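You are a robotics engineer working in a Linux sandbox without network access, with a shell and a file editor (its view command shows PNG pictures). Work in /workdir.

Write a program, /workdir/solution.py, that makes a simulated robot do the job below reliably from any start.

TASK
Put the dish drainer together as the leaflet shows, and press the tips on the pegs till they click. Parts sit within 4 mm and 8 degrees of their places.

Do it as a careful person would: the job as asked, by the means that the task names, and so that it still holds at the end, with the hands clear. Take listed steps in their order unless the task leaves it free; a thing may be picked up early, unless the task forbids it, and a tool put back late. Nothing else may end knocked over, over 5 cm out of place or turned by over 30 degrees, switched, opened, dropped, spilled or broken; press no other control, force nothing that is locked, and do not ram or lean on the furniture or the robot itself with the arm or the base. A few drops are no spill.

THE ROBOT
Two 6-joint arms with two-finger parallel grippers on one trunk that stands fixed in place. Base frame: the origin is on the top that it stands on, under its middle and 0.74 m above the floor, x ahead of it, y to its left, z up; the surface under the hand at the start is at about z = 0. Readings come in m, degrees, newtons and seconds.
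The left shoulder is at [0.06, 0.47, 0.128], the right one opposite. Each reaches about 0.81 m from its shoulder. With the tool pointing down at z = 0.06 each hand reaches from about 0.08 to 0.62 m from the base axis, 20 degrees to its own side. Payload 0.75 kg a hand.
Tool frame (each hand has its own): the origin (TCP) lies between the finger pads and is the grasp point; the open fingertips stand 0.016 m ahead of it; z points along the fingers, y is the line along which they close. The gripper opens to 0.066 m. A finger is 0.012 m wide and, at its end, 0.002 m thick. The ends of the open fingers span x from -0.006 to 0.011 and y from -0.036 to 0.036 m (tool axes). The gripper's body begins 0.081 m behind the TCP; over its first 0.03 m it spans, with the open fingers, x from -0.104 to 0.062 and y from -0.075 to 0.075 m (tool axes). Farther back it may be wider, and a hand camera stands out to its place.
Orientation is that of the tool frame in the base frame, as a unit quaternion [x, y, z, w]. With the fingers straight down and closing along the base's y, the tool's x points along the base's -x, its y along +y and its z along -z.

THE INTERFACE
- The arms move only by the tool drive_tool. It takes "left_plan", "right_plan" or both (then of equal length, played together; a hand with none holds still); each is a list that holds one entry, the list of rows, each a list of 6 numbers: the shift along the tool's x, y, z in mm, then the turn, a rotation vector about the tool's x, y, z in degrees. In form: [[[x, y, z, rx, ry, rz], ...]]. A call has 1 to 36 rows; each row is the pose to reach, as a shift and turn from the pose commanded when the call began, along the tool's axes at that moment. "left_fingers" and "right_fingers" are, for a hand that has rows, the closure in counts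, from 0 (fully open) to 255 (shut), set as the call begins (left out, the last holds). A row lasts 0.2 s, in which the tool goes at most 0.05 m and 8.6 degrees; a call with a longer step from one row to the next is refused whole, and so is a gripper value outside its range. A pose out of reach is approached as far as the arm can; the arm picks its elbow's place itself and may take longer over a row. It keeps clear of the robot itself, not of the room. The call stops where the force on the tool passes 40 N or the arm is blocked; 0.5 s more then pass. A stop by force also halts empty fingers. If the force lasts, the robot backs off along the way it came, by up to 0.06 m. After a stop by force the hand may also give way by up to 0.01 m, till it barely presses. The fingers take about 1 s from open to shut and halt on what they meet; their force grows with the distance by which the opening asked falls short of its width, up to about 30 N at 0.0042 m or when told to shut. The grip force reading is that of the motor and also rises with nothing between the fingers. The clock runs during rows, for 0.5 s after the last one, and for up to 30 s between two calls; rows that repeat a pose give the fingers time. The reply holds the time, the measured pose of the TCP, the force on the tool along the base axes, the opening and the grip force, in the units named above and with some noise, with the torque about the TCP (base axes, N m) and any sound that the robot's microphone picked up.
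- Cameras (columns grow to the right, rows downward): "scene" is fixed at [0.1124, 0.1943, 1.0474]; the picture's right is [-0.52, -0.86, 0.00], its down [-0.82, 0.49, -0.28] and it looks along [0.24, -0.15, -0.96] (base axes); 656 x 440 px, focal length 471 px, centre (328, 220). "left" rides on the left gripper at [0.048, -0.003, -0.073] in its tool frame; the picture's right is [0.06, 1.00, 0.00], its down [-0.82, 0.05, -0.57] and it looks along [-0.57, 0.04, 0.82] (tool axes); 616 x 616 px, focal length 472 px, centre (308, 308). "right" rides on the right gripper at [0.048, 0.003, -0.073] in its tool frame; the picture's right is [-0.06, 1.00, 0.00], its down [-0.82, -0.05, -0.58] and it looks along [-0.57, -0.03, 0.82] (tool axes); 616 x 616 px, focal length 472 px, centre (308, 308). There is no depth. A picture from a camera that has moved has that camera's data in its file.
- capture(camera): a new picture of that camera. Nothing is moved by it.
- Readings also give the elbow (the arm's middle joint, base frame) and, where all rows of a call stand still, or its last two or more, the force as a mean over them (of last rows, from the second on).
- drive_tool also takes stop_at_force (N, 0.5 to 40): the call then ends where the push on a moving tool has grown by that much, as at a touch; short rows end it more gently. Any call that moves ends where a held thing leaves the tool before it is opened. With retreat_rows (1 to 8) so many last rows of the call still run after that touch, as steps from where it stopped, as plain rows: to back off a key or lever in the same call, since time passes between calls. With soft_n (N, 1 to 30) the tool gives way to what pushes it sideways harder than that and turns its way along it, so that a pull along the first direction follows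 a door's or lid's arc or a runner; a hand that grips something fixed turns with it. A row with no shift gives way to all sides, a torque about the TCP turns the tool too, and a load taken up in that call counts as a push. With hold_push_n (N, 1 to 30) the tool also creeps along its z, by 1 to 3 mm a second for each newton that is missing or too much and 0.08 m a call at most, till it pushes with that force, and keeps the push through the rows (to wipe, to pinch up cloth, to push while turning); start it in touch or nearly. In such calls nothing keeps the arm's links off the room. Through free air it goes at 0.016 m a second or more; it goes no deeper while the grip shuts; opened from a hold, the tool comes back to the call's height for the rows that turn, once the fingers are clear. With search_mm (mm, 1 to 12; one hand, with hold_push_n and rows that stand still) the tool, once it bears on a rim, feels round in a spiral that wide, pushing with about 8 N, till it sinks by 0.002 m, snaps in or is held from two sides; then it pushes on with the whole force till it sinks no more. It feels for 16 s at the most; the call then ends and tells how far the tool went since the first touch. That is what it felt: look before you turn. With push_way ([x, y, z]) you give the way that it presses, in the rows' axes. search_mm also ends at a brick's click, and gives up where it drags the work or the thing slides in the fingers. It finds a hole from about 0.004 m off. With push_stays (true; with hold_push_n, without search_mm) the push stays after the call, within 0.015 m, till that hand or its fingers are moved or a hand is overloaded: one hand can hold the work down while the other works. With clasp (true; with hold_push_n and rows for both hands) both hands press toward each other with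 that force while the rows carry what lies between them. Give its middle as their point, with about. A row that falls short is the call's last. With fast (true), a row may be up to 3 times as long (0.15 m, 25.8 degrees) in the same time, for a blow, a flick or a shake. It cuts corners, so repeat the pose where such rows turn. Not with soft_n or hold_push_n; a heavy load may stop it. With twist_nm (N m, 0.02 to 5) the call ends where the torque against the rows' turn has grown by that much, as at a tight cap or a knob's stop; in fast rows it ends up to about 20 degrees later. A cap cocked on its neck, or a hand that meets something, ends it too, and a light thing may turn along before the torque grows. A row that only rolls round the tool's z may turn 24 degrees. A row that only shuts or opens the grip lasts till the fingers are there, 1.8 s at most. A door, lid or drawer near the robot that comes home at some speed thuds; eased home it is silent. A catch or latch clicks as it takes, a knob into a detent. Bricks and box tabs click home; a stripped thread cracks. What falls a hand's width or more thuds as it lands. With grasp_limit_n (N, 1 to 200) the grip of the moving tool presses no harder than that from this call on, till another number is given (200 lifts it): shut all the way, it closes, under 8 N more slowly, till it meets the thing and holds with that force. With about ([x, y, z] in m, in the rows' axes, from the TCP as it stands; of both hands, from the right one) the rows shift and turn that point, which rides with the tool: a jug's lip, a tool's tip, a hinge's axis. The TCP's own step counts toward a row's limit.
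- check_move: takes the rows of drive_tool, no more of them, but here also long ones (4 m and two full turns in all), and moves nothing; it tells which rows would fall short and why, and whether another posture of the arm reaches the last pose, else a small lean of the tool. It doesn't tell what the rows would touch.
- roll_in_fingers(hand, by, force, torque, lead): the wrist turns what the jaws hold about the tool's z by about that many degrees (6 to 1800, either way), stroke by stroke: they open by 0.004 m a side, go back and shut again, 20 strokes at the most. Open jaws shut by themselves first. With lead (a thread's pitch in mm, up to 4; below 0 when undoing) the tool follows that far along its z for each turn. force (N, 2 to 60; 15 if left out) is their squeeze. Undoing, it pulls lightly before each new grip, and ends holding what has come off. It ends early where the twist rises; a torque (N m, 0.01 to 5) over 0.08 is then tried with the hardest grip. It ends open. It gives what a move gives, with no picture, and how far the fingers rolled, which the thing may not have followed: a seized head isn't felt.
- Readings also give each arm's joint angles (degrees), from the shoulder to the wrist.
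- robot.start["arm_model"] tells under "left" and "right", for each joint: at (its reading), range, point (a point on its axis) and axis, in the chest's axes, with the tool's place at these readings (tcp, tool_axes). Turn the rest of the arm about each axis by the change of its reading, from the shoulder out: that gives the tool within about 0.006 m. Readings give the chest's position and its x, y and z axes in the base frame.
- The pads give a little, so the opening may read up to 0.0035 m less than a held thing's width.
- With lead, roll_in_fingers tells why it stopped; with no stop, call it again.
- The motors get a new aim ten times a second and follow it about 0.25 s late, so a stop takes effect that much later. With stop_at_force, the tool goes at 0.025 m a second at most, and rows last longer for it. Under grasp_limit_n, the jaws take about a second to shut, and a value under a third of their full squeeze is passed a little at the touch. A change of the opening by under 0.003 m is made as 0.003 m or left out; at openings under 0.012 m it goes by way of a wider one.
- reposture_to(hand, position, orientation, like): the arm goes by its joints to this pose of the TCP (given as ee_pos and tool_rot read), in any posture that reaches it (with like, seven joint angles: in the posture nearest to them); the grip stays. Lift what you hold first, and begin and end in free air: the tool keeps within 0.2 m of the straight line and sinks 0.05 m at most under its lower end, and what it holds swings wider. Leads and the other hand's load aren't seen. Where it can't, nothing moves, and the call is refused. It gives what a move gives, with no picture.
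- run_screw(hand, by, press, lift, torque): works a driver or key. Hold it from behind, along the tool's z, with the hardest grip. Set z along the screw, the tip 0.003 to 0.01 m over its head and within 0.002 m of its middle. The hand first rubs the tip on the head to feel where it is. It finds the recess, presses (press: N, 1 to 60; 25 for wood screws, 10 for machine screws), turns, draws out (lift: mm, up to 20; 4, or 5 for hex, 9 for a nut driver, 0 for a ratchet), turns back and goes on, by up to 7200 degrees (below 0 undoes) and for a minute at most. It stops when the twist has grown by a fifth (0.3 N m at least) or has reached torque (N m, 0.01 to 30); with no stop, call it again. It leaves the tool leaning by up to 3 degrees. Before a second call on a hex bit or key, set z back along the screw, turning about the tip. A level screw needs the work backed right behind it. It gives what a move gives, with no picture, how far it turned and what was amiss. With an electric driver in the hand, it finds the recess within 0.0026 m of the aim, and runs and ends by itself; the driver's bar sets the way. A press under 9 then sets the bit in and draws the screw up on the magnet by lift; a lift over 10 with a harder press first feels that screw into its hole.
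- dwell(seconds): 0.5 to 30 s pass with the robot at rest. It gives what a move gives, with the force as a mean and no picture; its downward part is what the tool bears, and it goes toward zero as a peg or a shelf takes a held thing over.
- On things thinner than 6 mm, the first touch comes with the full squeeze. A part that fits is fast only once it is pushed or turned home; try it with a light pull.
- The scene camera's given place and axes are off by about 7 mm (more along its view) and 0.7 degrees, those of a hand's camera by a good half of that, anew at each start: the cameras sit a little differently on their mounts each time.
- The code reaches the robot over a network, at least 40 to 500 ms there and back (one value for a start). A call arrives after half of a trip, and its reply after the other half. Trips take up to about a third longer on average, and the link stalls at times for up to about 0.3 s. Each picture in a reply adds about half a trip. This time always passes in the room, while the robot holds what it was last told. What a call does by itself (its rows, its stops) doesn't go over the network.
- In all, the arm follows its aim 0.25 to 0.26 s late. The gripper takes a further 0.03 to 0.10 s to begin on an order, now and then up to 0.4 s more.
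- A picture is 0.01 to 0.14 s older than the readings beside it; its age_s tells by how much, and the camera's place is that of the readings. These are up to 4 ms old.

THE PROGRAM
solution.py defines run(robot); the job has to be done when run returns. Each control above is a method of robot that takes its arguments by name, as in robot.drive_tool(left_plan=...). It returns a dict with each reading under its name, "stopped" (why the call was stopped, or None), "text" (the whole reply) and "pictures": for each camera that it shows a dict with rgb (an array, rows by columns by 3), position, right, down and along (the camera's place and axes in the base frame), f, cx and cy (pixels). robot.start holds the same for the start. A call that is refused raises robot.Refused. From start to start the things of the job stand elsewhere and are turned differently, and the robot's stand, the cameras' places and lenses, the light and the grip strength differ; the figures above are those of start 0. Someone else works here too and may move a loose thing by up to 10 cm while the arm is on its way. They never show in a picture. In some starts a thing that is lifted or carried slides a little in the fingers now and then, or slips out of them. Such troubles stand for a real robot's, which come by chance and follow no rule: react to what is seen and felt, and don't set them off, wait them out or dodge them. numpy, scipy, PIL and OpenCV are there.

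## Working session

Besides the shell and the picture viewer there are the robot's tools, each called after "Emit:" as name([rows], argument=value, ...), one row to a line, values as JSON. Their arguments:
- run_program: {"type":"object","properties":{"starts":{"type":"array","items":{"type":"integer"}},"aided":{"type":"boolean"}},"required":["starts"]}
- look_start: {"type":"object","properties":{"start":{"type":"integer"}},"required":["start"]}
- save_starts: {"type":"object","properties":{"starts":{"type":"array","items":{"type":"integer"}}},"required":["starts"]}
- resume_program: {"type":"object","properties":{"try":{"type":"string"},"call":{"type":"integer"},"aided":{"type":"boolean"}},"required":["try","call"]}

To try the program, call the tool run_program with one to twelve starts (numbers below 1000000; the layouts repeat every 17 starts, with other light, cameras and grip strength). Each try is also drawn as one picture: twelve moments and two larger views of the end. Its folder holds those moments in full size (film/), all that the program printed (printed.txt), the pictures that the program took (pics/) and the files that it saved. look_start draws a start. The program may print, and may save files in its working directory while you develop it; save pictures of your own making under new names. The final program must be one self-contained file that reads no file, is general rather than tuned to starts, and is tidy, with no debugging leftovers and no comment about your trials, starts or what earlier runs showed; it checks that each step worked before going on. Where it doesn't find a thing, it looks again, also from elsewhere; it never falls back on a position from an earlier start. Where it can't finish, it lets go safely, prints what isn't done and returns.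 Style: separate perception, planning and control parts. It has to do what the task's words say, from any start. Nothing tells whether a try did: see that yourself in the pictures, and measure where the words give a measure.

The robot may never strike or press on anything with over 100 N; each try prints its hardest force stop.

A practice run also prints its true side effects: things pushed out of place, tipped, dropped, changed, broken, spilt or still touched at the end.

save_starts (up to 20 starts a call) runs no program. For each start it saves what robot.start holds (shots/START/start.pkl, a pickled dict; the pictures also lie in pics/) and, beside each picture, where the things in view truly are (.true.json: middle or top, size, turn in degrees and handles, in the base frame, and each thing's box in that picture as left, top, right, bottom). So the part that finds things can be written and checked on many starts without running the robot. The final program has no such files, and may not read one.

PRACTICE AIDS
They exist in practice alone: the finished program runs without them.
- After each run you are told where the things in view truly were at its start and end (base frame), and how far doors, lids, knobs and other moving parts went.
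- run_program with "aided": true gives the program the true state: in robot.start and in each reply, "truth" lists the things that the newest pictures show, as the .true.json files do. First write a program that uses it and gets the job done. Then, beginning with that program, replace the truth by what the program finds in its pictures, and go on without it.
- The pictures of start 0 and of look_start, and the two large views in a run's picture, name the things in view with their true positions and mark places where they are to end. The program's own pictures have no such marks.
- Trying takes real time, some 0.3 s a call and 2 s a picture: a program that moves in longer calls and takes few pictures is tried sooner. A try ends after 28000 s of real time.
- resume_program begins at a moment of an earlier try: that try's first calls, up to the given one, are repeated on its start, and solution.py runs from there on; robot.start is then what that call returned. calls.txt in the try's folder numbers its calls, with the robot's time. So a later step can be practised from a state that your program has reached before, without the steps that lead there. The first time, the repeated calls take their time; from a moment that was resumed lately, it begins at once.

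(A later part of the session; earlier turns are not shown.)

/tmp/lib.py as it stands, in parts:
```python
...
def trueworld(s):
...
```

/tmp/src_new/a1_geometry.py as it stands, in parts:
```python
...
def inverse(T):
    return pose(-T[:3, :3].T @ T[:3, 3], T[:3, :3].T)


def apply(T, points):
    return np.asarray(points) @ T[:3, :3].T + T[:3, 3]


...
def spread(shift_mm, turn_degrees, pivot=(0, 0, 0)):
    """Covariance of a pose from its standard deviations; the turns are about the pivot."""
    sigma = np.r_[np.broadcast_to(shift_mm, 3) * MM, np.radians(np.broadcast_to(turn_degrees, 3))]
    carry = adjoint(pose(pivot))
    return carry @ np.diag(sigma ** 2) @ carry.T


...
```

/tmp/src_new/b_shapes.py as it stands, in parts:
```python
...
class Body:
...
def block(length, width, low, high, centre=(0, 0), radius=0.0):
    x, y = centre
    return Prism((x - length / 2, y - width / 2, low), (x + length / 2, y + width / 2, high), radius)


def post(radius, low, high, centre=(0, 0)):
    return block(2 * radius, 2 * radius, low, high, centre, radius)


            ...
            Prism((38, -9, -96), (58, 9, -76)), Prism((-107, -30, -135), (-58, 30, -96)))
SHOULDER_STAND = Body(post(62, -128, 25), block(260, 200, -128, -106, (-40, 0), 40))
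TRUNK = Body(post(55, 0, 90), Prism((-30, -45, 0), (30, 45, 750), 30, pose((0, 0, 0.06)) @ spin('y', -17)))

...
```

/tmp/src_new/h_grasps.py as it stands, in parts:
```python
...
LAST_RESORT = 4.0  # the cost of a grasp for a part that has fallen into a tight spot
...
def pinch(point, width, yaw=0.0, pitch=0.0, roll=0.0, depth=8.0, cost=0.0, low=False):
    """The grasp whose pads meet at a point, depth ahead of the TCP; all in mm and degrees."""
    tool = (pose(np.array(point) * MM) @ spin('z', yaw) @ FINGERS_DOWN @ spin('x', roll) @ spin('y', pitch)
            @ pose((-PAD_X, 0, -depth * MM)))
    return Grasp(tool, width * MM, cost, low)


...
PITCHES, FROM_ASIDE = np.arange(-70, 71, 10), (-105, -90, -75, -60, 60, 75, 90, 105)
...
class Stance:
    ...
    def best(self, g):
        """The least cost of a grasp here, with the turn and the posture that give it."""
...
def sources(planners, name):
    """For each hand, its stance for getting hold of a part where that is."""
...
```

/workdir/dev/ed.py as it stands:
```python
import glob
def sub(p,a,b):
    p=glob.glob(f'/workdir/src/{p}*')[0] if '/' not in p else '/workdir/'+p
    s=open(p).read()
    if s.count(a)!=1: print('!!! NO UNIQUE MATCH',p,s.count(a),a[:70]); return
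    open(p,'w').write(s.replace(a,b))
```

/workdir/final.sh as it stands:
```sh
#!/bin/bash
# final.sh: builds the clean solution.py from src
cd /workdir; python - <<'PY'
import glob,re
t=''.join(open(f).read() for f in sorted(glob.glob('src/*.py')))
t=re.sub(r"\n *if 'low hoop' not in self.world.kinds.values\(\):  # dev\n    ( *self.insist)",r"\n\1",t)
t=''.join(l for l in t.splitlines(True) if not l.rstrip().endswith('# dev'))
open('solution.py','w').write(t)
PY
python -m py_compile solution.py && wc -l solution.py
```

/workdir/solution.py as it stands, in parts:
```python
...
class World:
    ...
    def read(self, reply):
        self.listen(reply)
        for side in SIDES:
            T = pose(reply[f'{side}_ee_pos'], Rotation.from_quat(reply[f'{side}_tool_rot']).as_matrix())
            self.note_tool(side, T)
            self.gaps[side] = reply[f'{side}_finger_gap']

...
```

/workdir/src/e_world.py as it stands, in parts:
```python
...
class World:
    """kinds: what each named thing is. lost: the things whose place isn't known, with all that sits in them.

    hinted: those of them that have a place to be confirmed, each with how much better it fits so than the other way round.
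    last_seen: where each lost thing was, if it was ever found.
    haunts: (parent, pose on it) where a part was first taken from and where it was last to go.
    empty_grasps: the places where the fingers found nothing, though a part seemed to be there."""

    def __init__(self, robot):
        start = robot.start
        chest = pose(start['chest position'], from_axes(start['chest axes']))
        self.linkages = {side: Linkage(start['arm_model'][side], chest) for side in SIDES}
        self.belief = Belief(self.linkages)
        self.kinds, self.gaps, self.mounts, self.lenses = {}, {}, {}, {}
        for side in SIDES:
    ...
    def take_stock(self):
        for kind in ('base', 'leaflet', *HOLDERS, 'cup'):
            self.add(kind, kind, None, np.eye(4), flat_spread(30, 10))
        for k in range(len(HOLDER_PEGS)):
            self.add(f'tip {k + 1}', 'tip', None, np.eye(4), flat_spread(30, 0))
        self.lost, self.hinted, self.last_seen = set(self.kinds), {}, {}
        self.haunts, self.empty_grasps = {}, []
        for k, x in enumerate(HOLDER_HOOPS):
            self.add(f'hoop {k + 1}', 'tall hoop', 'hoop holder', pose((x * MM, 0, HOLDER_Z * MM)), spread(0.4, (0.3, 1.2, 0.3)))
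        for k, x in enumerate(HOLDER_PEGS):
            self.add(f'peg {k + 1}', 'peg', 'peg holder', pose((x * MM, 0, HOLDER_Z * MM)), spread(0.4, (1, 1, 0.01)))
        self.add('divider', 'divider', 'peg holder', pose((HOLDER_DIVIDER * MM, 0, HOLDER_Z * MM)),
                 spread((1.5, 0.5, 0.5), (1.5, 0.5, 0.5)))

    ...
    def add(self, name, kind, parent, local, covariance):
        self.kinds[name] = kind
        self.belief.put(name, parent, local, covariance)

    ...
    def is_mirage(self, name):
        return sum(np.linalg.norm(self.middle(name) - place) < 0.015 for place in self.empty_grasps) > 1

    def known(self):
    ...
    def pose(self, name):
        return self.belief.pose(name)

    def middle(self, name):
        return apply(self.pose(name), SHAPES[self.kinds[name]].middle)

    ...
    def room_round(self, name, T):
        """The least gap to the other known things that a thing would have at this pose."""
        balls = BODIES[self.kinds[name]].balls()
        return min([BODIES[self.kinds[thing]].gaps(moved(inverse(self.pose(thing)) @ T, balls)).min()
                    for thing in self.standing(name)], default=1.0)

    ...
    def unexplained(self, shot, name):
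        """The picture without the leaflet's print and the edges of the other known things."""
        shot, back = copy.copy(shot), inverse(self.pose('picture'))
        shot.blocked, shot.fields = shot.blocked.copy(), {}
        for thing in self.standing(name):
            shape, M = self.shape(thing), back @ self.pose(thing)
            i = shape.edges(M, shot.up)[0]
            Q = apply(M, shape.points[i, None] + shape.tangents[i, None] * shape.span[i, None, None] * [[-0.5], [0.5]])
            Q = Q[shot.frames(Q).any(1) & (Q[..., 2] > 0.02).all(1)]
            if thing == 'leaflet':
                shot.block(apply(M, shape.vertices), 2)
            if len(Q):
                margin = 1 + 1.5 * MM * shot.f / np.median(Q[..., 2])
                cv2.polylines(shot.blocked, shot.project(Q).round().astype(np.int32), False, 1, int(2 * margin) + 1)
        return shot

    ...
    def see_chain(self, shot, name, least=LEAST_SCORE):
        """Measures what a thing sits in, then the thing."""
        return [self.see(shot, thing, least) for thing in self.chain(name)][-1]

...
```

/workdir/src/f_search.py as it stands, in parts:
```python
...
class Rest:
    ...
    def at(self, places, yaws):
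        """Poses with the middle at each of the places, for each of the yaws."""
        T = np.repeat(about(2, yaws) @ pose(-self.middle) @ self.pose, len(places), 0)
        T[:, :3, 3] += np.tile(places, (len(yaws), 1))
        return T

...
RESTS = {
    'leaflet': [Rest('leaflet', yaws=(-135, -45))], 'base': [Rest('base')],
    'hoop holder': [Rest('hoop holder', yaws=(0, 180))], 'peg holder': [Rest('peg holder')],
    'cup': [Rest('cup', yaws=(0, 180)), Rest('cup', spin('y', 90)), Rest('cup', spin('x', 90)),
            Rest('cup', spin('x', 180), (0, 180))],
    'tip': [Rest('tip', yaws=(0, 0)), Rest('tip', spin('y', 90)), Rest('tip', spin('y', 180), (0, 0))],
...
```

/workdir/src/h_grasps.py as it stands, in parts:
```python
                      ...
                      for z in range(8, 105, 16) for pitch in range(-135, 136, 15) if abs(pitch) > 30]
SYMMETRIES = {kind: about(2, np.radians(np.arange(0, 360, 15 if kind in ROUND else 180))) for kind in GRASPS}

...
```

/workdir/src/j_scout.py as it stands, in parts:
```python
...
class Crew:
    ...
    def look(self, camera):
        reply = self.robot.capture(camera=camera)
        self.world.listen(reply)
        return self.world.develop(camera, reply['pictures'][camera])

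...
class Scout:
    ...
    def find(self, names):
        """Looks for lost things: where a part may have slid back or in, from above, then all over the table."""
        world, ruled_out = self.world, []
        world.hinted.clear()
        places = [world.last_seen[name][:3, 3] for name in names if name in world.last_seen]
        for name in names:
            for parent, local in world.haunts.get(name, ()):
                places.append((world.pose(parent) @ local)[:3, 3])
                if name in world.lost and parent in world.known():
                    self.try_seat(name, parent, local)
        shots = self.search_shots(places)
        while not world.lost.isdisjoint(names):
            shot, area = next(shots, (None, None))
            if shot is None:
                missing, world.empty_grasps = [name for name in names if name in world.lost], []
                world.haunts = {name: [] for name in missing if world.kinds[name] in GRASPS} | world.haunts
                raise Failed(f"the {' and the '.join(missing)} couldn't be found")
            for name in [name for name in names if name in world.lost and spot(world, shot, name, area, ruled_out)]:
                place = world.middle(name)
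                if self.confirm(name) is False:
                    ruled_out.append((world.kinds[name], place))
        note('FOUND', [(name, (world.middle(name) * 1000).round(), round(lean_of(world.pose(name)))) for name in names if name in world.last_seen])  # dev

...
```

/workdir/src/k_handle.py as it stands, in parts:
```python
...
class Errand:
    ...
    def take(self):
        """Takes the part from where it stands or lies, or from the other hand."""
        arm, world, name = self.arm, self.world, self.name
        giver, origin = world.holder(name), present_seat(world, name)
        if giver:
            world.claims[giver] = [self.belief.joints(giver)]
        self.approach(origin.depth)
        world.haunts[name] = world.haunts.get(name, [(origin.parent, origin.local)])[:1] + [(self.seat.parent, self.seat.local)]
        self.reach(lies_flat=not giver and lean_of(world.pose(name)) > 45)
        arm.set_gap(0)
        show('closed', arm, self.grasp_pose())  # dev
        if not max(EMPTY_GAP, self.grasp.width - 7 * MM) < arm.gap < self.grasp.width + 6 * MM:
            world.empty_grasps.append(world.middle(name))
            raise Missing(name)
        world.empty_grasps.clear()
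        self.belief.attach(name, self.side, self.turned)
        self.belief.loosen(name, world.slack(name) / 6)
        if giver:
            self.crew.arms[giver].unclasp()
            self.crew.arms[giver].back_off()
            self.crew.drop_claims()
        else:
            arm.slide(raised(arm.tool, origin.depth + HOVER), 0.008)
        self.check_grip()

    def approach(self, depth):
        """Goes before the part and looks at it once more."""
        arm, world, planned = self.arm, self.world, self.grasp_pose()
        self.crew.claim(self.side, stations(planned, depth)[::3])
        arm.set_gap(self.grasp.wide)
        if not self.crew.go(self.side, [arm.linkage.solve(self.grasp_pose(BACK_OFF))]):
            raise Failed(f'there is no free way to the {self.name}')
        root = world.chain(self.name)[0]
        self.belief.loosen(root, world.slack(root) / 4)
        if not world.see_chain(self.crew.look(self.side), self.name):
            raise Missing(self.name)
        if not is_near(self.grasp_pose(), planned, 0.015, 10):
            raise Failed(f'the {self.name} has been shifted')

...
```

View /workdir/v/a.png

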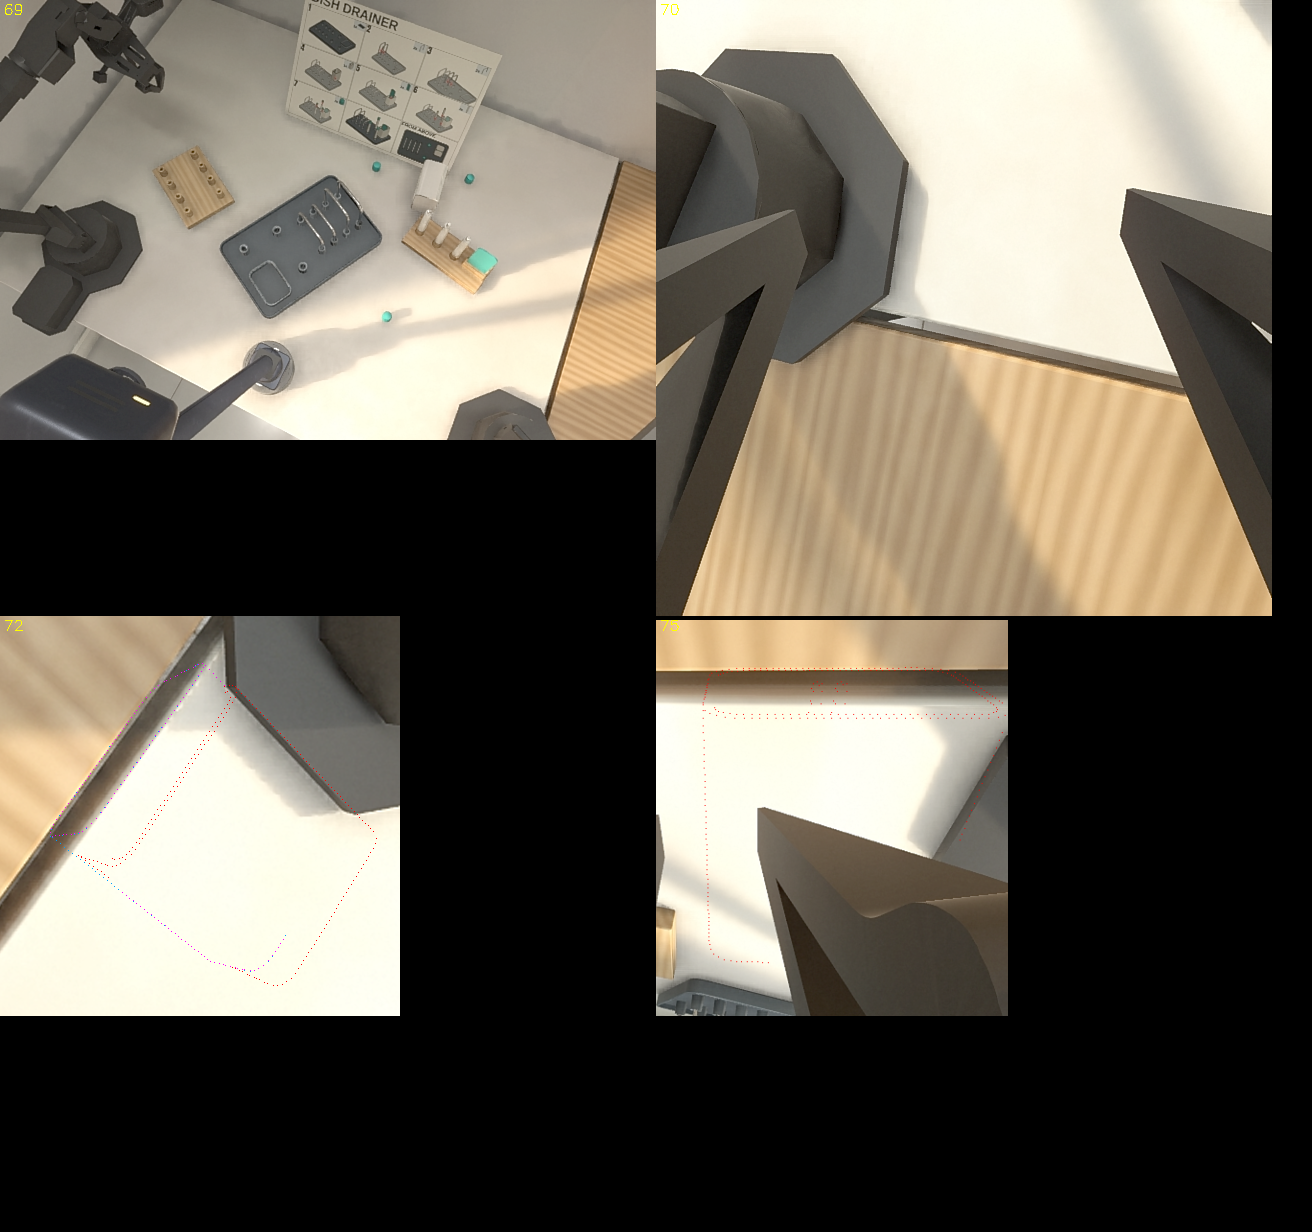

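```bash
cd /workdir; cat src/c_vision.py
```

```text
# ======================================================================================
# Perception 1: matching a shape's edges to one picture.
# ======================================================================================

def sample(image, uv):
    uv = np.asarray(uv, np.float32)
    flat = uv.reshape(-1, 2)
    padded = np.zeros((-(-len(flat) // 1024) * 1024, 2), np.float32)
    padded[:len(flat)] = flat
    values = cv2.remap(image, padded.reshape(-1, 1024, 2), None, cv2.INTER_LINEAR)
    return values.reshape((-1,) + image.shape[2:])[:len(flat)].reshape(uv.shape[:-1] + image.shape[2:])


class Lens:
    """A pinhole camera. up: the room's upward way in its frame; blocked: pixels that the robot fills."""

    def __init__(self, f, centre, blocked, up):
        self.f, self.centre, self.blocked, self.up = f, centre, blocked, up
        self.size = np.array(blocked.shape[::-1])

    def project(self, Q):
        return self.centre + self.f * Q[..., :2] / np.maximum(Q[..., 2:], 1e-3)

    def ray(self, uv):
        uv = np.asarray(uv, float)
        return np.concatenate([(uv - self.centre) / self.f, np.ones(uv.shape[:-1] + (1,))], -1)

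    def frames(self, Q, border=3):
        uv = self.project(Q)
        return (Q[..., 2] > 0.02) & (uv > border).all(-1) & (uv < self.size - 1 - border).all(-1)

    def shows(self, Q):
        inside = self.frames(Q)
        at = np.where(inside[..., None], self.project(Q), 0).astype(int)
        return inside & (self.blocked[at[..., 1], at[..., 0]] == 0)

    def block(self, Q, margin):
        """Marks the pixels of the convex body with the corners Q."""
        if Q[:, 2].min() > 0.004:
            hull = cv2.convexHull(self.project(Q).round().astype(np.int32))
            cv2.fillConvexPoly(self.blocked, hull, 1)
            cv2.polylines(self.blocked, [hull], True, 1, int(2 * margin) + 1)


class Shot(Lens):
    """A picture with its camera, and its colour gradients relative to the local brightness."""

    def __init__(self, picture):
        self.rgb = np.asarray(picture['rgb'])[..., :3]
        self.given = pose(picture['position'], from_axes([picture[key] for key in ('right', 'down', 'along')]))
        super().__init__(picture['f'], np.array([picture['cx'], picture['cy']]) - 0.5,
                         np.zeros(self.rgb.shape[:2], np.uint8), self.given[2, :3])
        self.smooth = cv2.GaussianBlur(self.rgb.astype(np.float32), (0, 0), 0.8)
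        self.gx = cv2.Sobel(self.smooth, cv2.CV_32F, 1, 0) / 8
        self.gy = cv2.Sobel(self.smooth, cv2.CV_32F, 0, 1) / 8
        self.level = cv2.GaussianBlur(self.smooth.mean(2), (0, 0), 1.5) + 25
        slope = np.hypot(self.gx.mean(2), self.gy.mean(2)) / self.level
        self.noise = max(0.004, 1.6 * float(np.median(slope)))
        self.fields = {}

    def firmness(self, slope):
        """How surely a gradient of this size is an edge, from 0 to 1."""
        x = np.maximum(slope - self.noise, 0) / 0.014
        return x / (1 + x)

    def field(self, blur, tint):
        """Blurred edge directions: as doubled angles, so that clutter cancels, and as steps in one colour."""
        key = (round(2 * np.log2(blur)), *tint)
        if key not in self.fields:
            xx, yy, xy = ((a * b).mean(2) for a, b in ((self.gx, self.gx), (self.gy, self.gy), (self.gx, self.gy)))
            gain = self.firmness(np.sqrt(xx + yy) / self.level) / (xx + yy + 1e-9)
            step = np.dstack([self.gx @ tint, self.gy @ tint])
            size = np.linalg.norm(step, axis=2, keepdims=True) + 1e-9
            field = np.dstack([gain * (xx - yy), gain * 2 * xy, step / size * self.firmness(size / self.level[..., None])])
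            field = (field * (self.blocked == 0)[..., None]).astype(np.float32)
            field = (cv2.GaussianBlur(field, (0, 0), blur) - cv2.blur(field, (int(3 * blur) * 2 + 1,) * 2)) * max(1.6, blur)
            self.fields[key] = field / np.maximum(np.linalg.norm(field, axis=2, keepdims=True) / 1.3, 1)
        return self.fields[key]


SWELL, SWELL_PIXELS = 0.15 * MM, 0.25  # how much thicker or thinner than its shape a thing may look


class Edges:
    """The edge samples of a shape that a picture shows. covers: (shape, pose) of what may hide them."""

    def __init__(self, shot, shape, M, covers=(), most=900, whole=False):
        i, hue, unsigned, outward = shape.edges(M, shot.up)
        Q = apply(M, shape.points[i])
        along = shape.tangents[i] @ M[:3, :3].T * shape.span[i, None]
        length = np.linalg.norm(shot.project(Q + along / 2) - shot.project(Q - along / 2), axis=1)
        keep = np.flatnonzero((Q[:, 2] > 0.02) if whole else shot.shows(Q))
        self.share = len(keep) / max(len(Q), 1)
        spacing = max(2.5, np.minimum(length[keep], 8).sum() / most)
        marks = np.floor(np.cumsum(np.minimum(length[keep], spacing)) / spacing)
        keep = keep[np.diff(marks, prepend=0) > 0]
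        keep = keep[~shape.hides(M, Q[keep])]
        self.share /= max(len(keep), 1)
        for cover, place in covers:
            keep = keep[~cover.hides(place, Q[keep])]
        self.share *= len(keep)
        self.shot, self.M, self.tint = shot, M, shape.tint
        self.points, self.tangents = shape.points[i[keep]], shape.tangents[i[keep]]
        self.hue, self.unsigned = hue[keep].astype(np.float32), unsigned[keep].astype(np.float32)
        self.length = np.clip(length[keep], spacing, max(spacing, 8))
        self.swell = outward[keep] * np.hypot(SWELL_PIXELS, SWELL * shot.f / Q[keep, 2])

    def __len__(self):
        return len(self.points)

    def linear(self, M):
        """Pixels, unit normals, and the pixels' travel along these for a small motion of the shape."""
        R, Q = M[:3, :3], apply(M, self.points)
        uv = self.shot.project(Q)
        t = unit(self.shot.project(Q + self.tangents @ R.T * 1e-4) - uv)
        n = np.c_[-t[:, 1], t[:, 0]]
        depth = np.maximum(Q[:, 2:], 1e-3)
        push = np.c_[n, -(n * Q[:, :2] / depth).sum(1)] * self.shot.f / depth @ R
        return uv, n, np.c_[push, np.cross(self.points, push)]

    def candidates(self, uv, n, reach):
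        """Offsets along the normals of the steps that the picture has there, and their firmness."""
        shot, s = self.shot, np.arange(-reach - 1, reach + 2)
        t = np.c_[n[:, 1], -n[:, 0]]
        line = uv[:, None] + s[:, None] * n[:, None]
        strip = line + np.array([-1.3, 0, 1.3])[:, None, None, None] * t[:, None]
        gx, gy = sample(shot.gx, strip).mean(0), sample(shot.gy, strip).mean(0)
        across = gx * n[:, None, :1] + gy * n[:, None, 1:]
        aslant = np.abs((gx * t[:, None, :1] + gy * t[:, None, 1:]).mean(2))
        step = (np.maximum((across * self.hue[:, None]).sum(2), 0) + self.unsigned[:, None] * np.abs(across.mean(2)))
        a, b, c = step[:, :-2], step[:, 1:-1], step[:, 2:]
        slope = (b - 0.7 * aslant[:, 1:-1]) / np.maximum(sample(shot.level, line[:, 1:-1]), 25)
        firm = shot.firmness(slope) * ((b >= a) & (b > c)) * (sample(shot.blocked, line[:, 1:-1]) == 0)
        offset = s[1:-1] + np.clip(0.5 * (a - c) / np.minimum(a - 2 * b + c, -1e-6), -0.5, 0.5)
        best = np.argsort(-firm, 1)[:, :max(2, int(reach * 0.7))]
        return np.take_along_axis(offset, best, 1), np.take_along_axis(firm, best, 1)

    def scan(self, poses, blur):
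        """The mean edge evidence at each of many poses near the one that these edges were taken at."""
        _, n, _ = self.linear(self.M)
        sign = np.clip(self.hue @ self.tint / max(self.tint @ self.tint, 1e-9), -1, 1)[:, None]
        facing = np.c_[np.c_[n[:, 0] ** 2 - n[:, 1] ** 2, 2 * n[:, 0] * n[:, 1]] * (1 - 0.7 * np.abs(sign)), sign * n]
        facing = (facing * (self.length / self.length.sum())[:, None]).astype(np.float32)
        lens = np.array([[self.shot.f, 0, self.shot.centre[0]], [0, self.shot.f, self.shot.centre[1]], [0, 0, 1]])
        rows = (lens @ poses[:, :3]).astype(np.float32).transpose(1, 0, 2)
        points, merits = np.c_[self.points, np.ones(len(self))].astype(np.float32).T, []
        for k in range(0, len(poses), 10000):
            u, v, depth = rows[:, k:k + 10000] @ points
            values = cv2.remap(self.shot.field(blur, self.tint), u / depth, v / depth, cv2.INTER_LINEAR)
            merits.append(values.reshape(len(values), -1) @ facing.ravel())
        return np.concatenate(merits)


class Match:
    """A fitted pose M. information and pull: what the picture alone says about a small motion from it.

    score: how much of the edges in view was found; seen: their length in pixels; share: how much of
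    the shape is in view; strain: the squared distance from the expected pose in standard deviations."""

    def __init__(self, M, information=np.zeros((6, 6)), pull=np.zeros(6), score=0.0, seen=0.0, share=0.0, strain=0.0):
        self.M, self.information, self.pull = M, information, pull
        self.score, self.seen, self.share, self.strain = score, seen, share, strain

    @property
    def evidence(self):
        """The pixels of edge that were found beyond what clutter gives by chance."""
        return self.seen * (self.score - 0.25)


EDGE_RUN = 30.0  # pixels of edge that count as one independent measurement


def refine(shot, shape, start, expected, covariance, covers=(), widths=(4.0, 2.5, 1.5, 0.9, 0.6)):
    """Fits a pose near start, held toward the expected one; matches are soft and narrow step by step."""
    M, stiffness, edges, step = start, np.eye(7), None, np.zeros(7)
    stiffness[:6, :6] = np.linalg.inv(covariance)
    for k, width in enumerate(widths):
        if k in (0, len(widths) - 2):
            edges = Edges(shot, shape, M, covers, 400 if k < len(widths) - 2 else 900)
        if len(edges) < 8:
            return Match(start)
        uv, n, J = edges.linear(M)
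        offsets, firm = edges.candidates(uv, n, int(3 * width + 1.5))
        J, away = np.c_[J, edges.swell], np.r_[step_of(inverse(expected) @ M), 0]
        step[:6] = 0
        for _ in range(8):
            share = firm ** 2 * np.exp(-0.5 * ((offsets - (J @ step)[:, None]) / width) ** 2)
            total = share.sum(1)
            target = (share * offsets).sum(1) / (total + 1e-12)
            weight = total / (total + 0.12) * edges.length / EDGE_RUN / (0.35 + 0.25 * width) ** 2
            information = J.T @ (J * weight[:, None])
            step = np.linalg.solve(information + stiffness, J.T @ (weight * target) - stiffness @ away)
        M = M @ motion(step[:6])
    found = (firm * np.exp(-0.5 * ((offsets - (J @ step)[:, None]) / 0.8) ** 2)).max(1)
    away = away + step
    shape_only = information[:6, :6] - np.outer(information[:6, 6], information[6, :6]) / (information[6, 6] + 1)
    return Match(M, shape_only, (J.T @ (weight * (target - J @ step)))[:6],
                 float(found @ edges.length / edges.length.sum()), float(edges.length.sum()), edges.share,
                 float(away @ stiffness @ away))


def locate(shot, shape, expected, covariance, covers=(), tries=3):
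    """Finds a shape anywhere that the covariance of its expected pose allows."""
    edges = Edges(shot, shape, expected, covers, 160)
    if len(edges) < 8:
        return Match(expected)
    uv, _, J = edges.linear(expected)
    _, _, J_along = Edges.linear(turned_edges(edges, expected), expected)
    root = np.linalg.cholesky(covariance)
    travel = root.T @ (J.T @ J + J_along.T @ J_along) @ root / len(edges)
    sizes, modes = np.linalg.eigh(travel)
    sizes = np.sqrt(np.maximum(sizes, 0))
    starts = [expected]
    if sizes[-1] > 1.5:
        spacing = 2.5
        while np.prod(2 * np.floor(3 * sizes / spacing) + 1) > 9000:
            spacing *= 1.15
        ticks = [np.arange(-(3 * s // spacing), 3 * s // spacing + 1) * spacing / max(s, 1e-9) for s in sizes]
        grid = np.stack(np.meshgrid(*ticks), -1).reshape(-1, 6)
        grid = grid[(grid ** 2).sum(1) < 14]
        steps = grid @ (root @ modes).T
        moves = np.tile(np.eye(4), (len(steps), 1, 1))
        moves[:, :3, :3], moves[:, :3, 3] = Rotation.from_rotvec(steps[:, 3:]).as_matrix(), steps[:, :3]
        merit = edges.scan(expected @ moves, 1.5 if spacing < 3.5 else 2.5 if spacing < 6 else 4.0)
        merit -= 0.002 * (grid ** 2).sum(1)
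        starts = [expected] * (tries > 1)
        for _ in range(tries):
            best = merit.argmax()
            if np.isfinite(merit[best]) and (tries == 1 or grid[best].any()):
                starts.append(expected @ moves[best])
            merit[np.linalg.norm((grid - grid[best]) * sizes, axis=1) < 2.2 * spacing] = -np.inf
    matches = [refine(shot, shape, start, expected, covariance, covers) for start in starts]
    return max(matches, key=lambda m: m.score * min(1.0, m.seen / edges.length.sum()) ** 0.5 - 0.002 * m.strain)


def turned_edges(edges, M):
    """The same samples with tangents at right angles in the picture, to measure travel along the edges."""
    other = copy.copy(edges)
    other.tangents = unit(np.cross(edges.tangents, edges.points - inverse(M)[:3, 3]))
    return other
```

```bash
cd /workdir/dev; PYTHONPATH=. python - <<'EOF'
from ed import sub
sub('e_', '''        """The picture without the leaflet's print and the edges of the other known things."""
        shot, back = copy.copy(shot), inverse(self.pose('picture'))
        shot.blocked, shot.fields = shot.blocked.copy(), {}
''','''        """The picture without the arms' feet, the leaflet's print and the edges of the other known things."""
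        shot, back = copy.copy(shot), inverse(self.pose('picture'))
        shot.blocked, shot.fields = shot.blocked.copy(), {}
        for linkage in self.linkages.values():
            Q = apply(back @ pose(linkage.shoulder), SHOULDER_FOOT.corners)
            shot.block(Q, 0.02 * shot.f / max(np.median(Q[:, 2]), 0.2))
''')
sub('b_', '''SHOULDER_STAND = Body(post(62, -128, 25), block(260, 200, -128, -106, (-40, 0), 40))
''','''SHOULDER_FOOT = block(260, 200, -128, -106, (-40, 0), 40)
SHOULDER_STAND = Body(post(62, -128, 25), SHOULDER_FOOT)
''')
sub('e_', '''        return sum(np.linalg.norm(self.middle(name) - place) < 0.015 for place in self.empty_grasps) > 1
''','''        """Whether a part was found again in a place where the hand has since missed it twice."""
        near = [place for place in self.misses if np.linalg.norm(self.middle(name) - place) < 0.025]
        return name in self.last_seen and len(near) > 1
''')
sub('e_', "self.haunts, self.empty_grasps = {}, []", "self.haunts, self.misses = {}, []")
sub('e_', "    empty_grasps: the places where the fingers found nothing, though a part seemed to be there.", "    misses: where a hand came for the part under way and found nothing.")
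sub('j_', "missing, world.empty_grasps =", "missing, world.misses =")
sub('k_', "            world.empty_grasps.append(world.middle(name))\n", "            world.misses.append(world.middle(name))\n")
sub('k_', "world.empty_grasps.clear()", "world.misses.clear()")
sub('k_', '''        if not world.see_chain(self.crew.look(self.side), self.name):
''','''        if not world.see_chain(self.crew.look(self.side), self.name):
            world.misses.append(world.middle(self.name))
''')
sub('h_', '''SYMMETRIES = {''','''GRASPS['cup'] += [pinch((0, y, z), 52, 90, pitch, cost=LAST_RESORT)
                  for y in (-28, 28) for z in (14, 44, 74) for pitch in FROM_ASIDE]
SYMMETRIES = {''')
EOF
cat > p12.py <<'EOF'
from p9 import *
job=trueworld(1706%17); w=job.world
w.add('cup','cup',None,RESTS['cup'][2].at([(.497,-.141,.04)],np.radians([-83]))[0],spread(.4,.4)); w.haunts['cup']=[]
for yaw in (-83,7,97,187):
    w.add('cup','cup',None,RESTS['cup'][2].at([(.497,-.141,.04)],np.radians([yaw]))[0],spread(.4,.4))
    print(yaw,round(w.room_round('cup',w.pose('cup')),3),[sum(np.isfinite(s.best(g)[0]) for g in range(len(s.grasps)) if np.isfinite(s.bound[g].min())) for s in sources(job.planners,'cup')])
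EOF
python p12.py; grep -n "class Prism" -A32 ../src/b_shapes.py | grep -n corners
```

```text
-83 0.003 [np.int64(0), np.int64(14)]
7 0.019 [0, np.int64(43)]
97 0.004 [0, np.int64(13)]
187 0.019 [np.int64(3), np.int64(30)]
2:229-    """A box between two corners (mm) whose upright edges may be rounded."""
7:234-        self.corners = apply(self.frame, self.half * (2 * np.indices((2, 2, 2)).reshape(3, -1).T - 1))
31:258-        corners = np.vstack([prism.corners for prism in prisms])
32:259-        self.low, self.high = corners.min(0), corners.max(0)
```

```bash
cd /workdir; ./final.sh; cat > dev/unused.py <<'EOF'
import ast,collections,builtins,re
src=open('/workdir/solution.py').read(); t=ast.parse(src)
loads=collections.Counter()
for n in ast.walk(t):
    if isinstance(n,ast.Name) and isinstance(n.ctx,ast.Load): loads[n.id]+=1
    if isinstance(n,ast.Attribute) and isinstance(n.ctx,ast.Load): loads[n.attr]+=1
for n in ast.walk(t):
    if isinstance(n,(ast.FunctionDef,ast.ClassDef)) and not loads[n.name] and not n.name.startswith('__'): print('def',n.name,n.lineno)
    if isinstance(n,ast.Attribute) and isinstance(n.ctx,ast.Store) and not loads[n.attr]: print('attr',n.attr,n.lineno)
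    if isinstance(n,ast.alias) and not loads[n.asname or n.name]: print('import',n.name)
    if isinstance(n,ast.FunctionDef):
        l={x.id for x in ast.walk(n) if isinstance(x,ast.Name) and isinstance(x.ctx,ast.Load)}
        for x in ast.walk(n):
            if isinstance(x,ast.Name) and isinstance(x.ctx,ast.Store) and x.id not in l and x.id!='_': print('local',n.name,x.id,x.lineno)
            if isinstance(x,ast.arg) and x.arg not in l and x.arg!='self': print('arg',n.name,x.arg,x.lineno)
top={x.id for n in t.body if isinstance(n,(ast.Assign,ast.For)) for x in ast.walk(n) if isinstance(x,ast.Name) and isinstance(x.ctx,ast.Store)}
print('unused globals',[g for g in top if not loads[g] and g!='_'])
defined={x.id for x in ast.walk(t) if isinstance(x,ast.Name) and isinstance(x.ctx,ast.Store)}|{x.arg for x in ast.walk(t) if isinstance(x,ast.arg)}|{x.name for x in ast.walk(t) if isinstance(x,(ast.FunctionDef,ast.ClassDef,ast.ExceptHandler))}|{x.asname or x.name for x in ast.walk(t) if isinstance(x,ast.alias)}|set(dir(builtins))
print('undefined',{x.id for x in ast.walk(t) if isinstance(x,ast.Name) and x.id not in defined})
print('long',[(i+1,len(l)) for i,l in enumerate(src.split('\n')) if len(l)>125])
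EOF
python dev/unused.py; sed -n 60,116p src/a1_geometry.py; cat src/a2_linkage.py src/d_belief.py
```

```text
2624 solution.py
def upright 54
local locate uv 740
unused globals []
undefined set()
long [(187, 132), (338, 127), (383, 126), (405, 129), (942, 129), (2243, 128)]


def lean_of(T):
    return np.degrees(np.arccos(np.clip(T[2, 2], -1, 1)))


def inverse(T):
    return pose(-T[:3, :3].T @ T[:3, 3], T[:3, :3].T)


def apply(T, points):
    return np.asarray(points) @ T[:3, :3].T + T[:3, 3]


def motion(step):
    return pose(step[:3], turn(step[3:]))


def step_of(T):
    return np.r_[T[:3, 3], turn_vector(T)]


def cross_matrix(v):
    return np.array([[0, -v[2], v[1]], [v[2], 0, -v[0]], [-v[1], v[0], 0]])


def adjoint(T):
    """Carries a small motion given in T's own frame into the frame that T is given in."""
    A = np.zeros((6, 6))
    A[:3, :3] = A[3:, 3:] = T[:3, :3]
    A[:3, 3:] = cross_matrix(T[:3, 3]) @ T[:3, :3]
    return A


def unit(v):
    v = np.asarray(v, float)
    return v / np.maximum(np.linalg.norm(v, axis=-1, keepdims=True), 1e-12)


def spread(shift_mm, turn_degrees, pivot=(0, 0, 0)):
    """Covariance of a pose from its standard deviations; the turns are about the pivot."""
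    sigma = np.r_[np.broadcast_to(shift_mm, 3) * MM, np.radians(np.broadcast_to(turn_degrees, 3))]
    carry = adjoint(pose(pivot))
    return carry @ np.diag(sigma ** 2) @ carry.T


def flat_spread(shift_mm, turn_degrees):
    """Covariance of a thing that stands on the table."""
    return spread((shift_mm, shift_mm, 0.4), (0.1, 0.1, max(turn_degrees, 0.01)))


def is_near(A, B, distance, degrees):
    return (np.linalg.norm(A[:3, 3] - B[:3, 3]) < distance
            and np.linalg.norm(turn_vector(inverse(A) @ B)) < np.radians(degrees))


def raised(T, height):


def about(axis, angles):
    """Turns about one axis (0, 1 or 2) as poses, for an array of angles."""
    T = np.zeros(np.shape(angles) + (4, 4))
    i, j = (axis + 1) % 3, (axis + 2) % 3
    T[..., axis, axis] = T[..., 3, 3] = 1
    T[..., i, i] = T[..., j, j] = np.cos(angles)
    T[..., j, i] = np.sin(angles)
    T[..., i, j] = -T[..., j, i]
    return T


class Linkage:
    """An arm's kinematics, from the robot's model of it: waist, shoulder, elbow and a ball wrist."""

    AXES = (2, 1, 1, 0, 1, 0)
    FLANGE = spin('y', 90)

    def __init__(self, model, chest):
        at, limits, points, axes = (np.array(model[key], float)[[0, 1, 3, 4, 5, 6]]
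                                    for key in ('at', 'range', 'point', 'axis'))
        self.shoulder, elbow, wrist = apply(chest, points[[1, 2, 4]])
        self.first_tool = chest @ pose(model['tcp'], from_axes(model['tool_axes']))
        self.lengths = np.linalg.norm(np.diff([self.shoulder, elbow, wrist, self.first_tool[:3, 3]], axis=0), axis=1)
        self.links = [pose((length, 0, 0)) for length in (0, *self.lengths[:2], 0, self.lengths[2], 0)]
        self.limits = np.tile([-np.pi, np.pi], (6, 1))
        q = min((self.solve(self.first_tool, way) for way in (1, -1)),
                key=lambda q: np.linalg.norm(self.frames(q)[1][:3, 3] - elbow))
        signs = np.sign((self.jacobian(q)[3:].T * (axes @ chest[:3, :3].T)).sum(1))
        limits = np.sort(q[:, None] + signs[:, None] * np.radians(limits - at[:, None]))
        self.limits = limits - 2 * np.pi * np.round(limits.mean(1, keepdims=True) / (2 * np.pi))

    def frames(self, q):
        """The frame at the far end of each joint's link; x runs along the link."""
        T, frames = pose(self.shoulder), []
        for k, axis in enumerate(self.AXES):
            T = T @ about(axis, q[..., k]) @ self.links[k]
            frames.append(T)
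        return frames

    def tool(self, q):
        return self.frames(q)[-1] @ self.FLANGE

    def jacobian(self, q):
        """The tool's shift and turn along the base's axes for a turn of each joint."""
        frames = self.frames(q)
        axes = np.array([T[:3, axis] for T, axis in zip(frames, self.AXES)])
        pivots = np.array([self.shoulder] + [T[:3, 3] for T in frames[:-1]])
        return np.vstack([np.cross(axes, frames[-1][:3, 3] - pivots).T, axes.T])

    def solve(self, T, elbow_way=1):
        """The joint angles, elbow up, for one tool pose or many; too far a pose gives a straight arm."""
        upper, fore, hand = self.lengths
        w = T[..., :3, 3] - hand * T[..., :3, 2] - self.shoulder
        bend = elbow_way * np.arccos(np.clip(((w ** 2).sum(-1) - upper ** 2 - fore ** 2) / (2 * upper * fore), -1, 1))
        waist = np.arctan2(w[..., 1], w[..., 0])
        lift = (-np.arctan2(w[..., 2], np.hypot(w[..., 0], w[..., 1]))
                - np.arctan2(fore * np.sin(bend), upper + fore * np.cos(bend)))
        R = np.swapaxes(about(2, waist) @ about(1, lift + bend), -1, -2) @ T @ self.FLANGE.T
        q = np.stack([waist, lift, bend, np.arctan2(R[..., 1, 0], -R[..., 2, 0]),
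                      np.arccos(np.clip(R[..., 0, 0], -1, 1)), np.arctan2(R[..., 0, 1], R[..., 0, 2])], -1)
        middle = self.limits.mean(1)
        return (q - middle + np.pi) % (2 * np.pi) - np.pi + middle

    def room(self, q):
        """How many degrees the arm is from a joint's end, a straight elbow or wrist, or a wrist over the shoulder."""
        ends = np.minimum(q - self.limits[:, 0], self.limits[:, 1] - q).min(-1)
        ahead = np.cos(q[..., 1]) + np.cos(q[..., 1] + q[..., 2])
        return np.min([np.degrees(angle) - least for angle, least in ((ends, 2), (q[..., 2], 16), (q[..., 4], 12), (ahead, 11))], 0)


# ======================================================================================
# Perception 2: one Kalman filter over the arms' errors, the cameras and all things.
# ======================================================================================

JOINT_DOUBT = np.radians([1.0, 0.6, 1.5, 2.0, 2.0, 2.5])
JOINT_DRIFT = np.radians([0.02, 0.02, 0.02, 0.03, 0.03, 0.03])


class Belief:
    """A tree of uncertain poses. Its roots are the table (None) and the two tools.

    A tool lies where its arm's readings put it once each joint's unknown offset is added."""

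    def __init__(self, linkages):
        self.linkages = linkages
        self.P = np.zeros((0, 0))
        self.slot, self.parent, self.local, self.offsets, self.angles = {}, {}, {}, {}, {}
        for side, linkage in linkages.items():
            self.offsets[side], self.angles[side] = np.zeros(6), linkage.solve(linkage.first_tool)
            self.renew(side, np.diag(JOINT_DOUBT ** 2))

    def renew(self, name, covariance):
        if name not in self.slot:
            self.slot[name] = slice(len(self.P), len(self.P) + 6)
            self.P = np.pad(self.P, (0, 6))
        own = self.slot[name]
        self.P[own] = self.P[:, own] = 0
        self.P[own, own] = covariance

    def put(self, name, parent, local, covariance):
        self.parent[name], self.local[name] = parent, local
        self.renew(name, covariance)

    def loosen(self, name, covariance):
        self.P[self.slot[name], self.slot[name]] += covariance

    def state(self):
        return self.P.copy(), dict(self.parent), dict(self.local), dict(self.offsets)

    def restore(self, state):
        self.P, self.parent, self.local, self.offsets = state

    def joints(self, side):
        return self.angles[side] + self.offsets[side]

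    def pose(self, name):
        if name is None:
            return np.eye(4)
        if name in self.linkages:
            return self.linkages[name].tool(self.joints(name))
        return self.pose(self.parent[name]) @ self.local[name]

    def sensitivity(self, name):
        """How a pose moves, in its own frame, with each of the filter's unknowns."""
        J = np.zeros((6, len(self.P)))
        if name in self.linkages:
            back = adjoint(pose(rotation=self.pose(name)[:3, :3].T))
            J[:, self.slot[name]] = back @ self.linkages[name].jacobian(self.joints(name))
        elif name is not None:
            J = adjoint(inverse(self.local[name])) @ self.sensitivity(self.parent[name])
            J[:, self.slot[name]] += np.eye(6)
        return J

    def between(self, frame, name):
        M = inverse(self.pose(frame)) @ self.pose(name)
        return M, self.sensitivity(name) - adjoint(inverse(M)) @ self.sensitivity(frame)

    def expect(self, frame, name):
        """The pose of a thing in the frame of another, with its covariance."""
        M, J = self.between(frame, name)
        return M, J @ self.P @ J.T + spread(0.02, 0.005)

    def attach(self, name, parent, turned=np.eye(4)):
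        """From now on the thing moves with this parent."""
        M, J = self.between(parent, name)
        change = np.eye(len(self.P))
        change[self.slot[name]] = adjoint(inverse(turned)) @ J
        self.P = change @ self.P @ change.T
        self.parent[name], self.local[name] = parent, M @ turned

    def learn(self, frame, name, match):
        """Takes in a measured pose of a thing in a frame, by an iterated update."""
        total = np.zeros(len(self.P))
        for _ in range(3):
            M, J = self.between(frame, name)
            gain = self.P @ J.T @ np.linalg.inv(np.eye(6) + match.information @ J @ self.P @ J.T)
            wanted = gain @ (match.information @ (step_of(inverse(M) @ match.M) + J @ total) + match.pull)
            self.shift(wanted - total)
            total = wanted
        self.P = self.P - gain @ match.information @ J @ self.P
        self.P = (self.P + self.P.T) / 2

    def shift(self, steps):
        for name, own in self.slot.items():
            if name in self.linkages:
                self.offsets[name] = self.offsets[name] + steps[own]
            else:
                self.local[name] = self.local[name] @ motion(steps[own])
```

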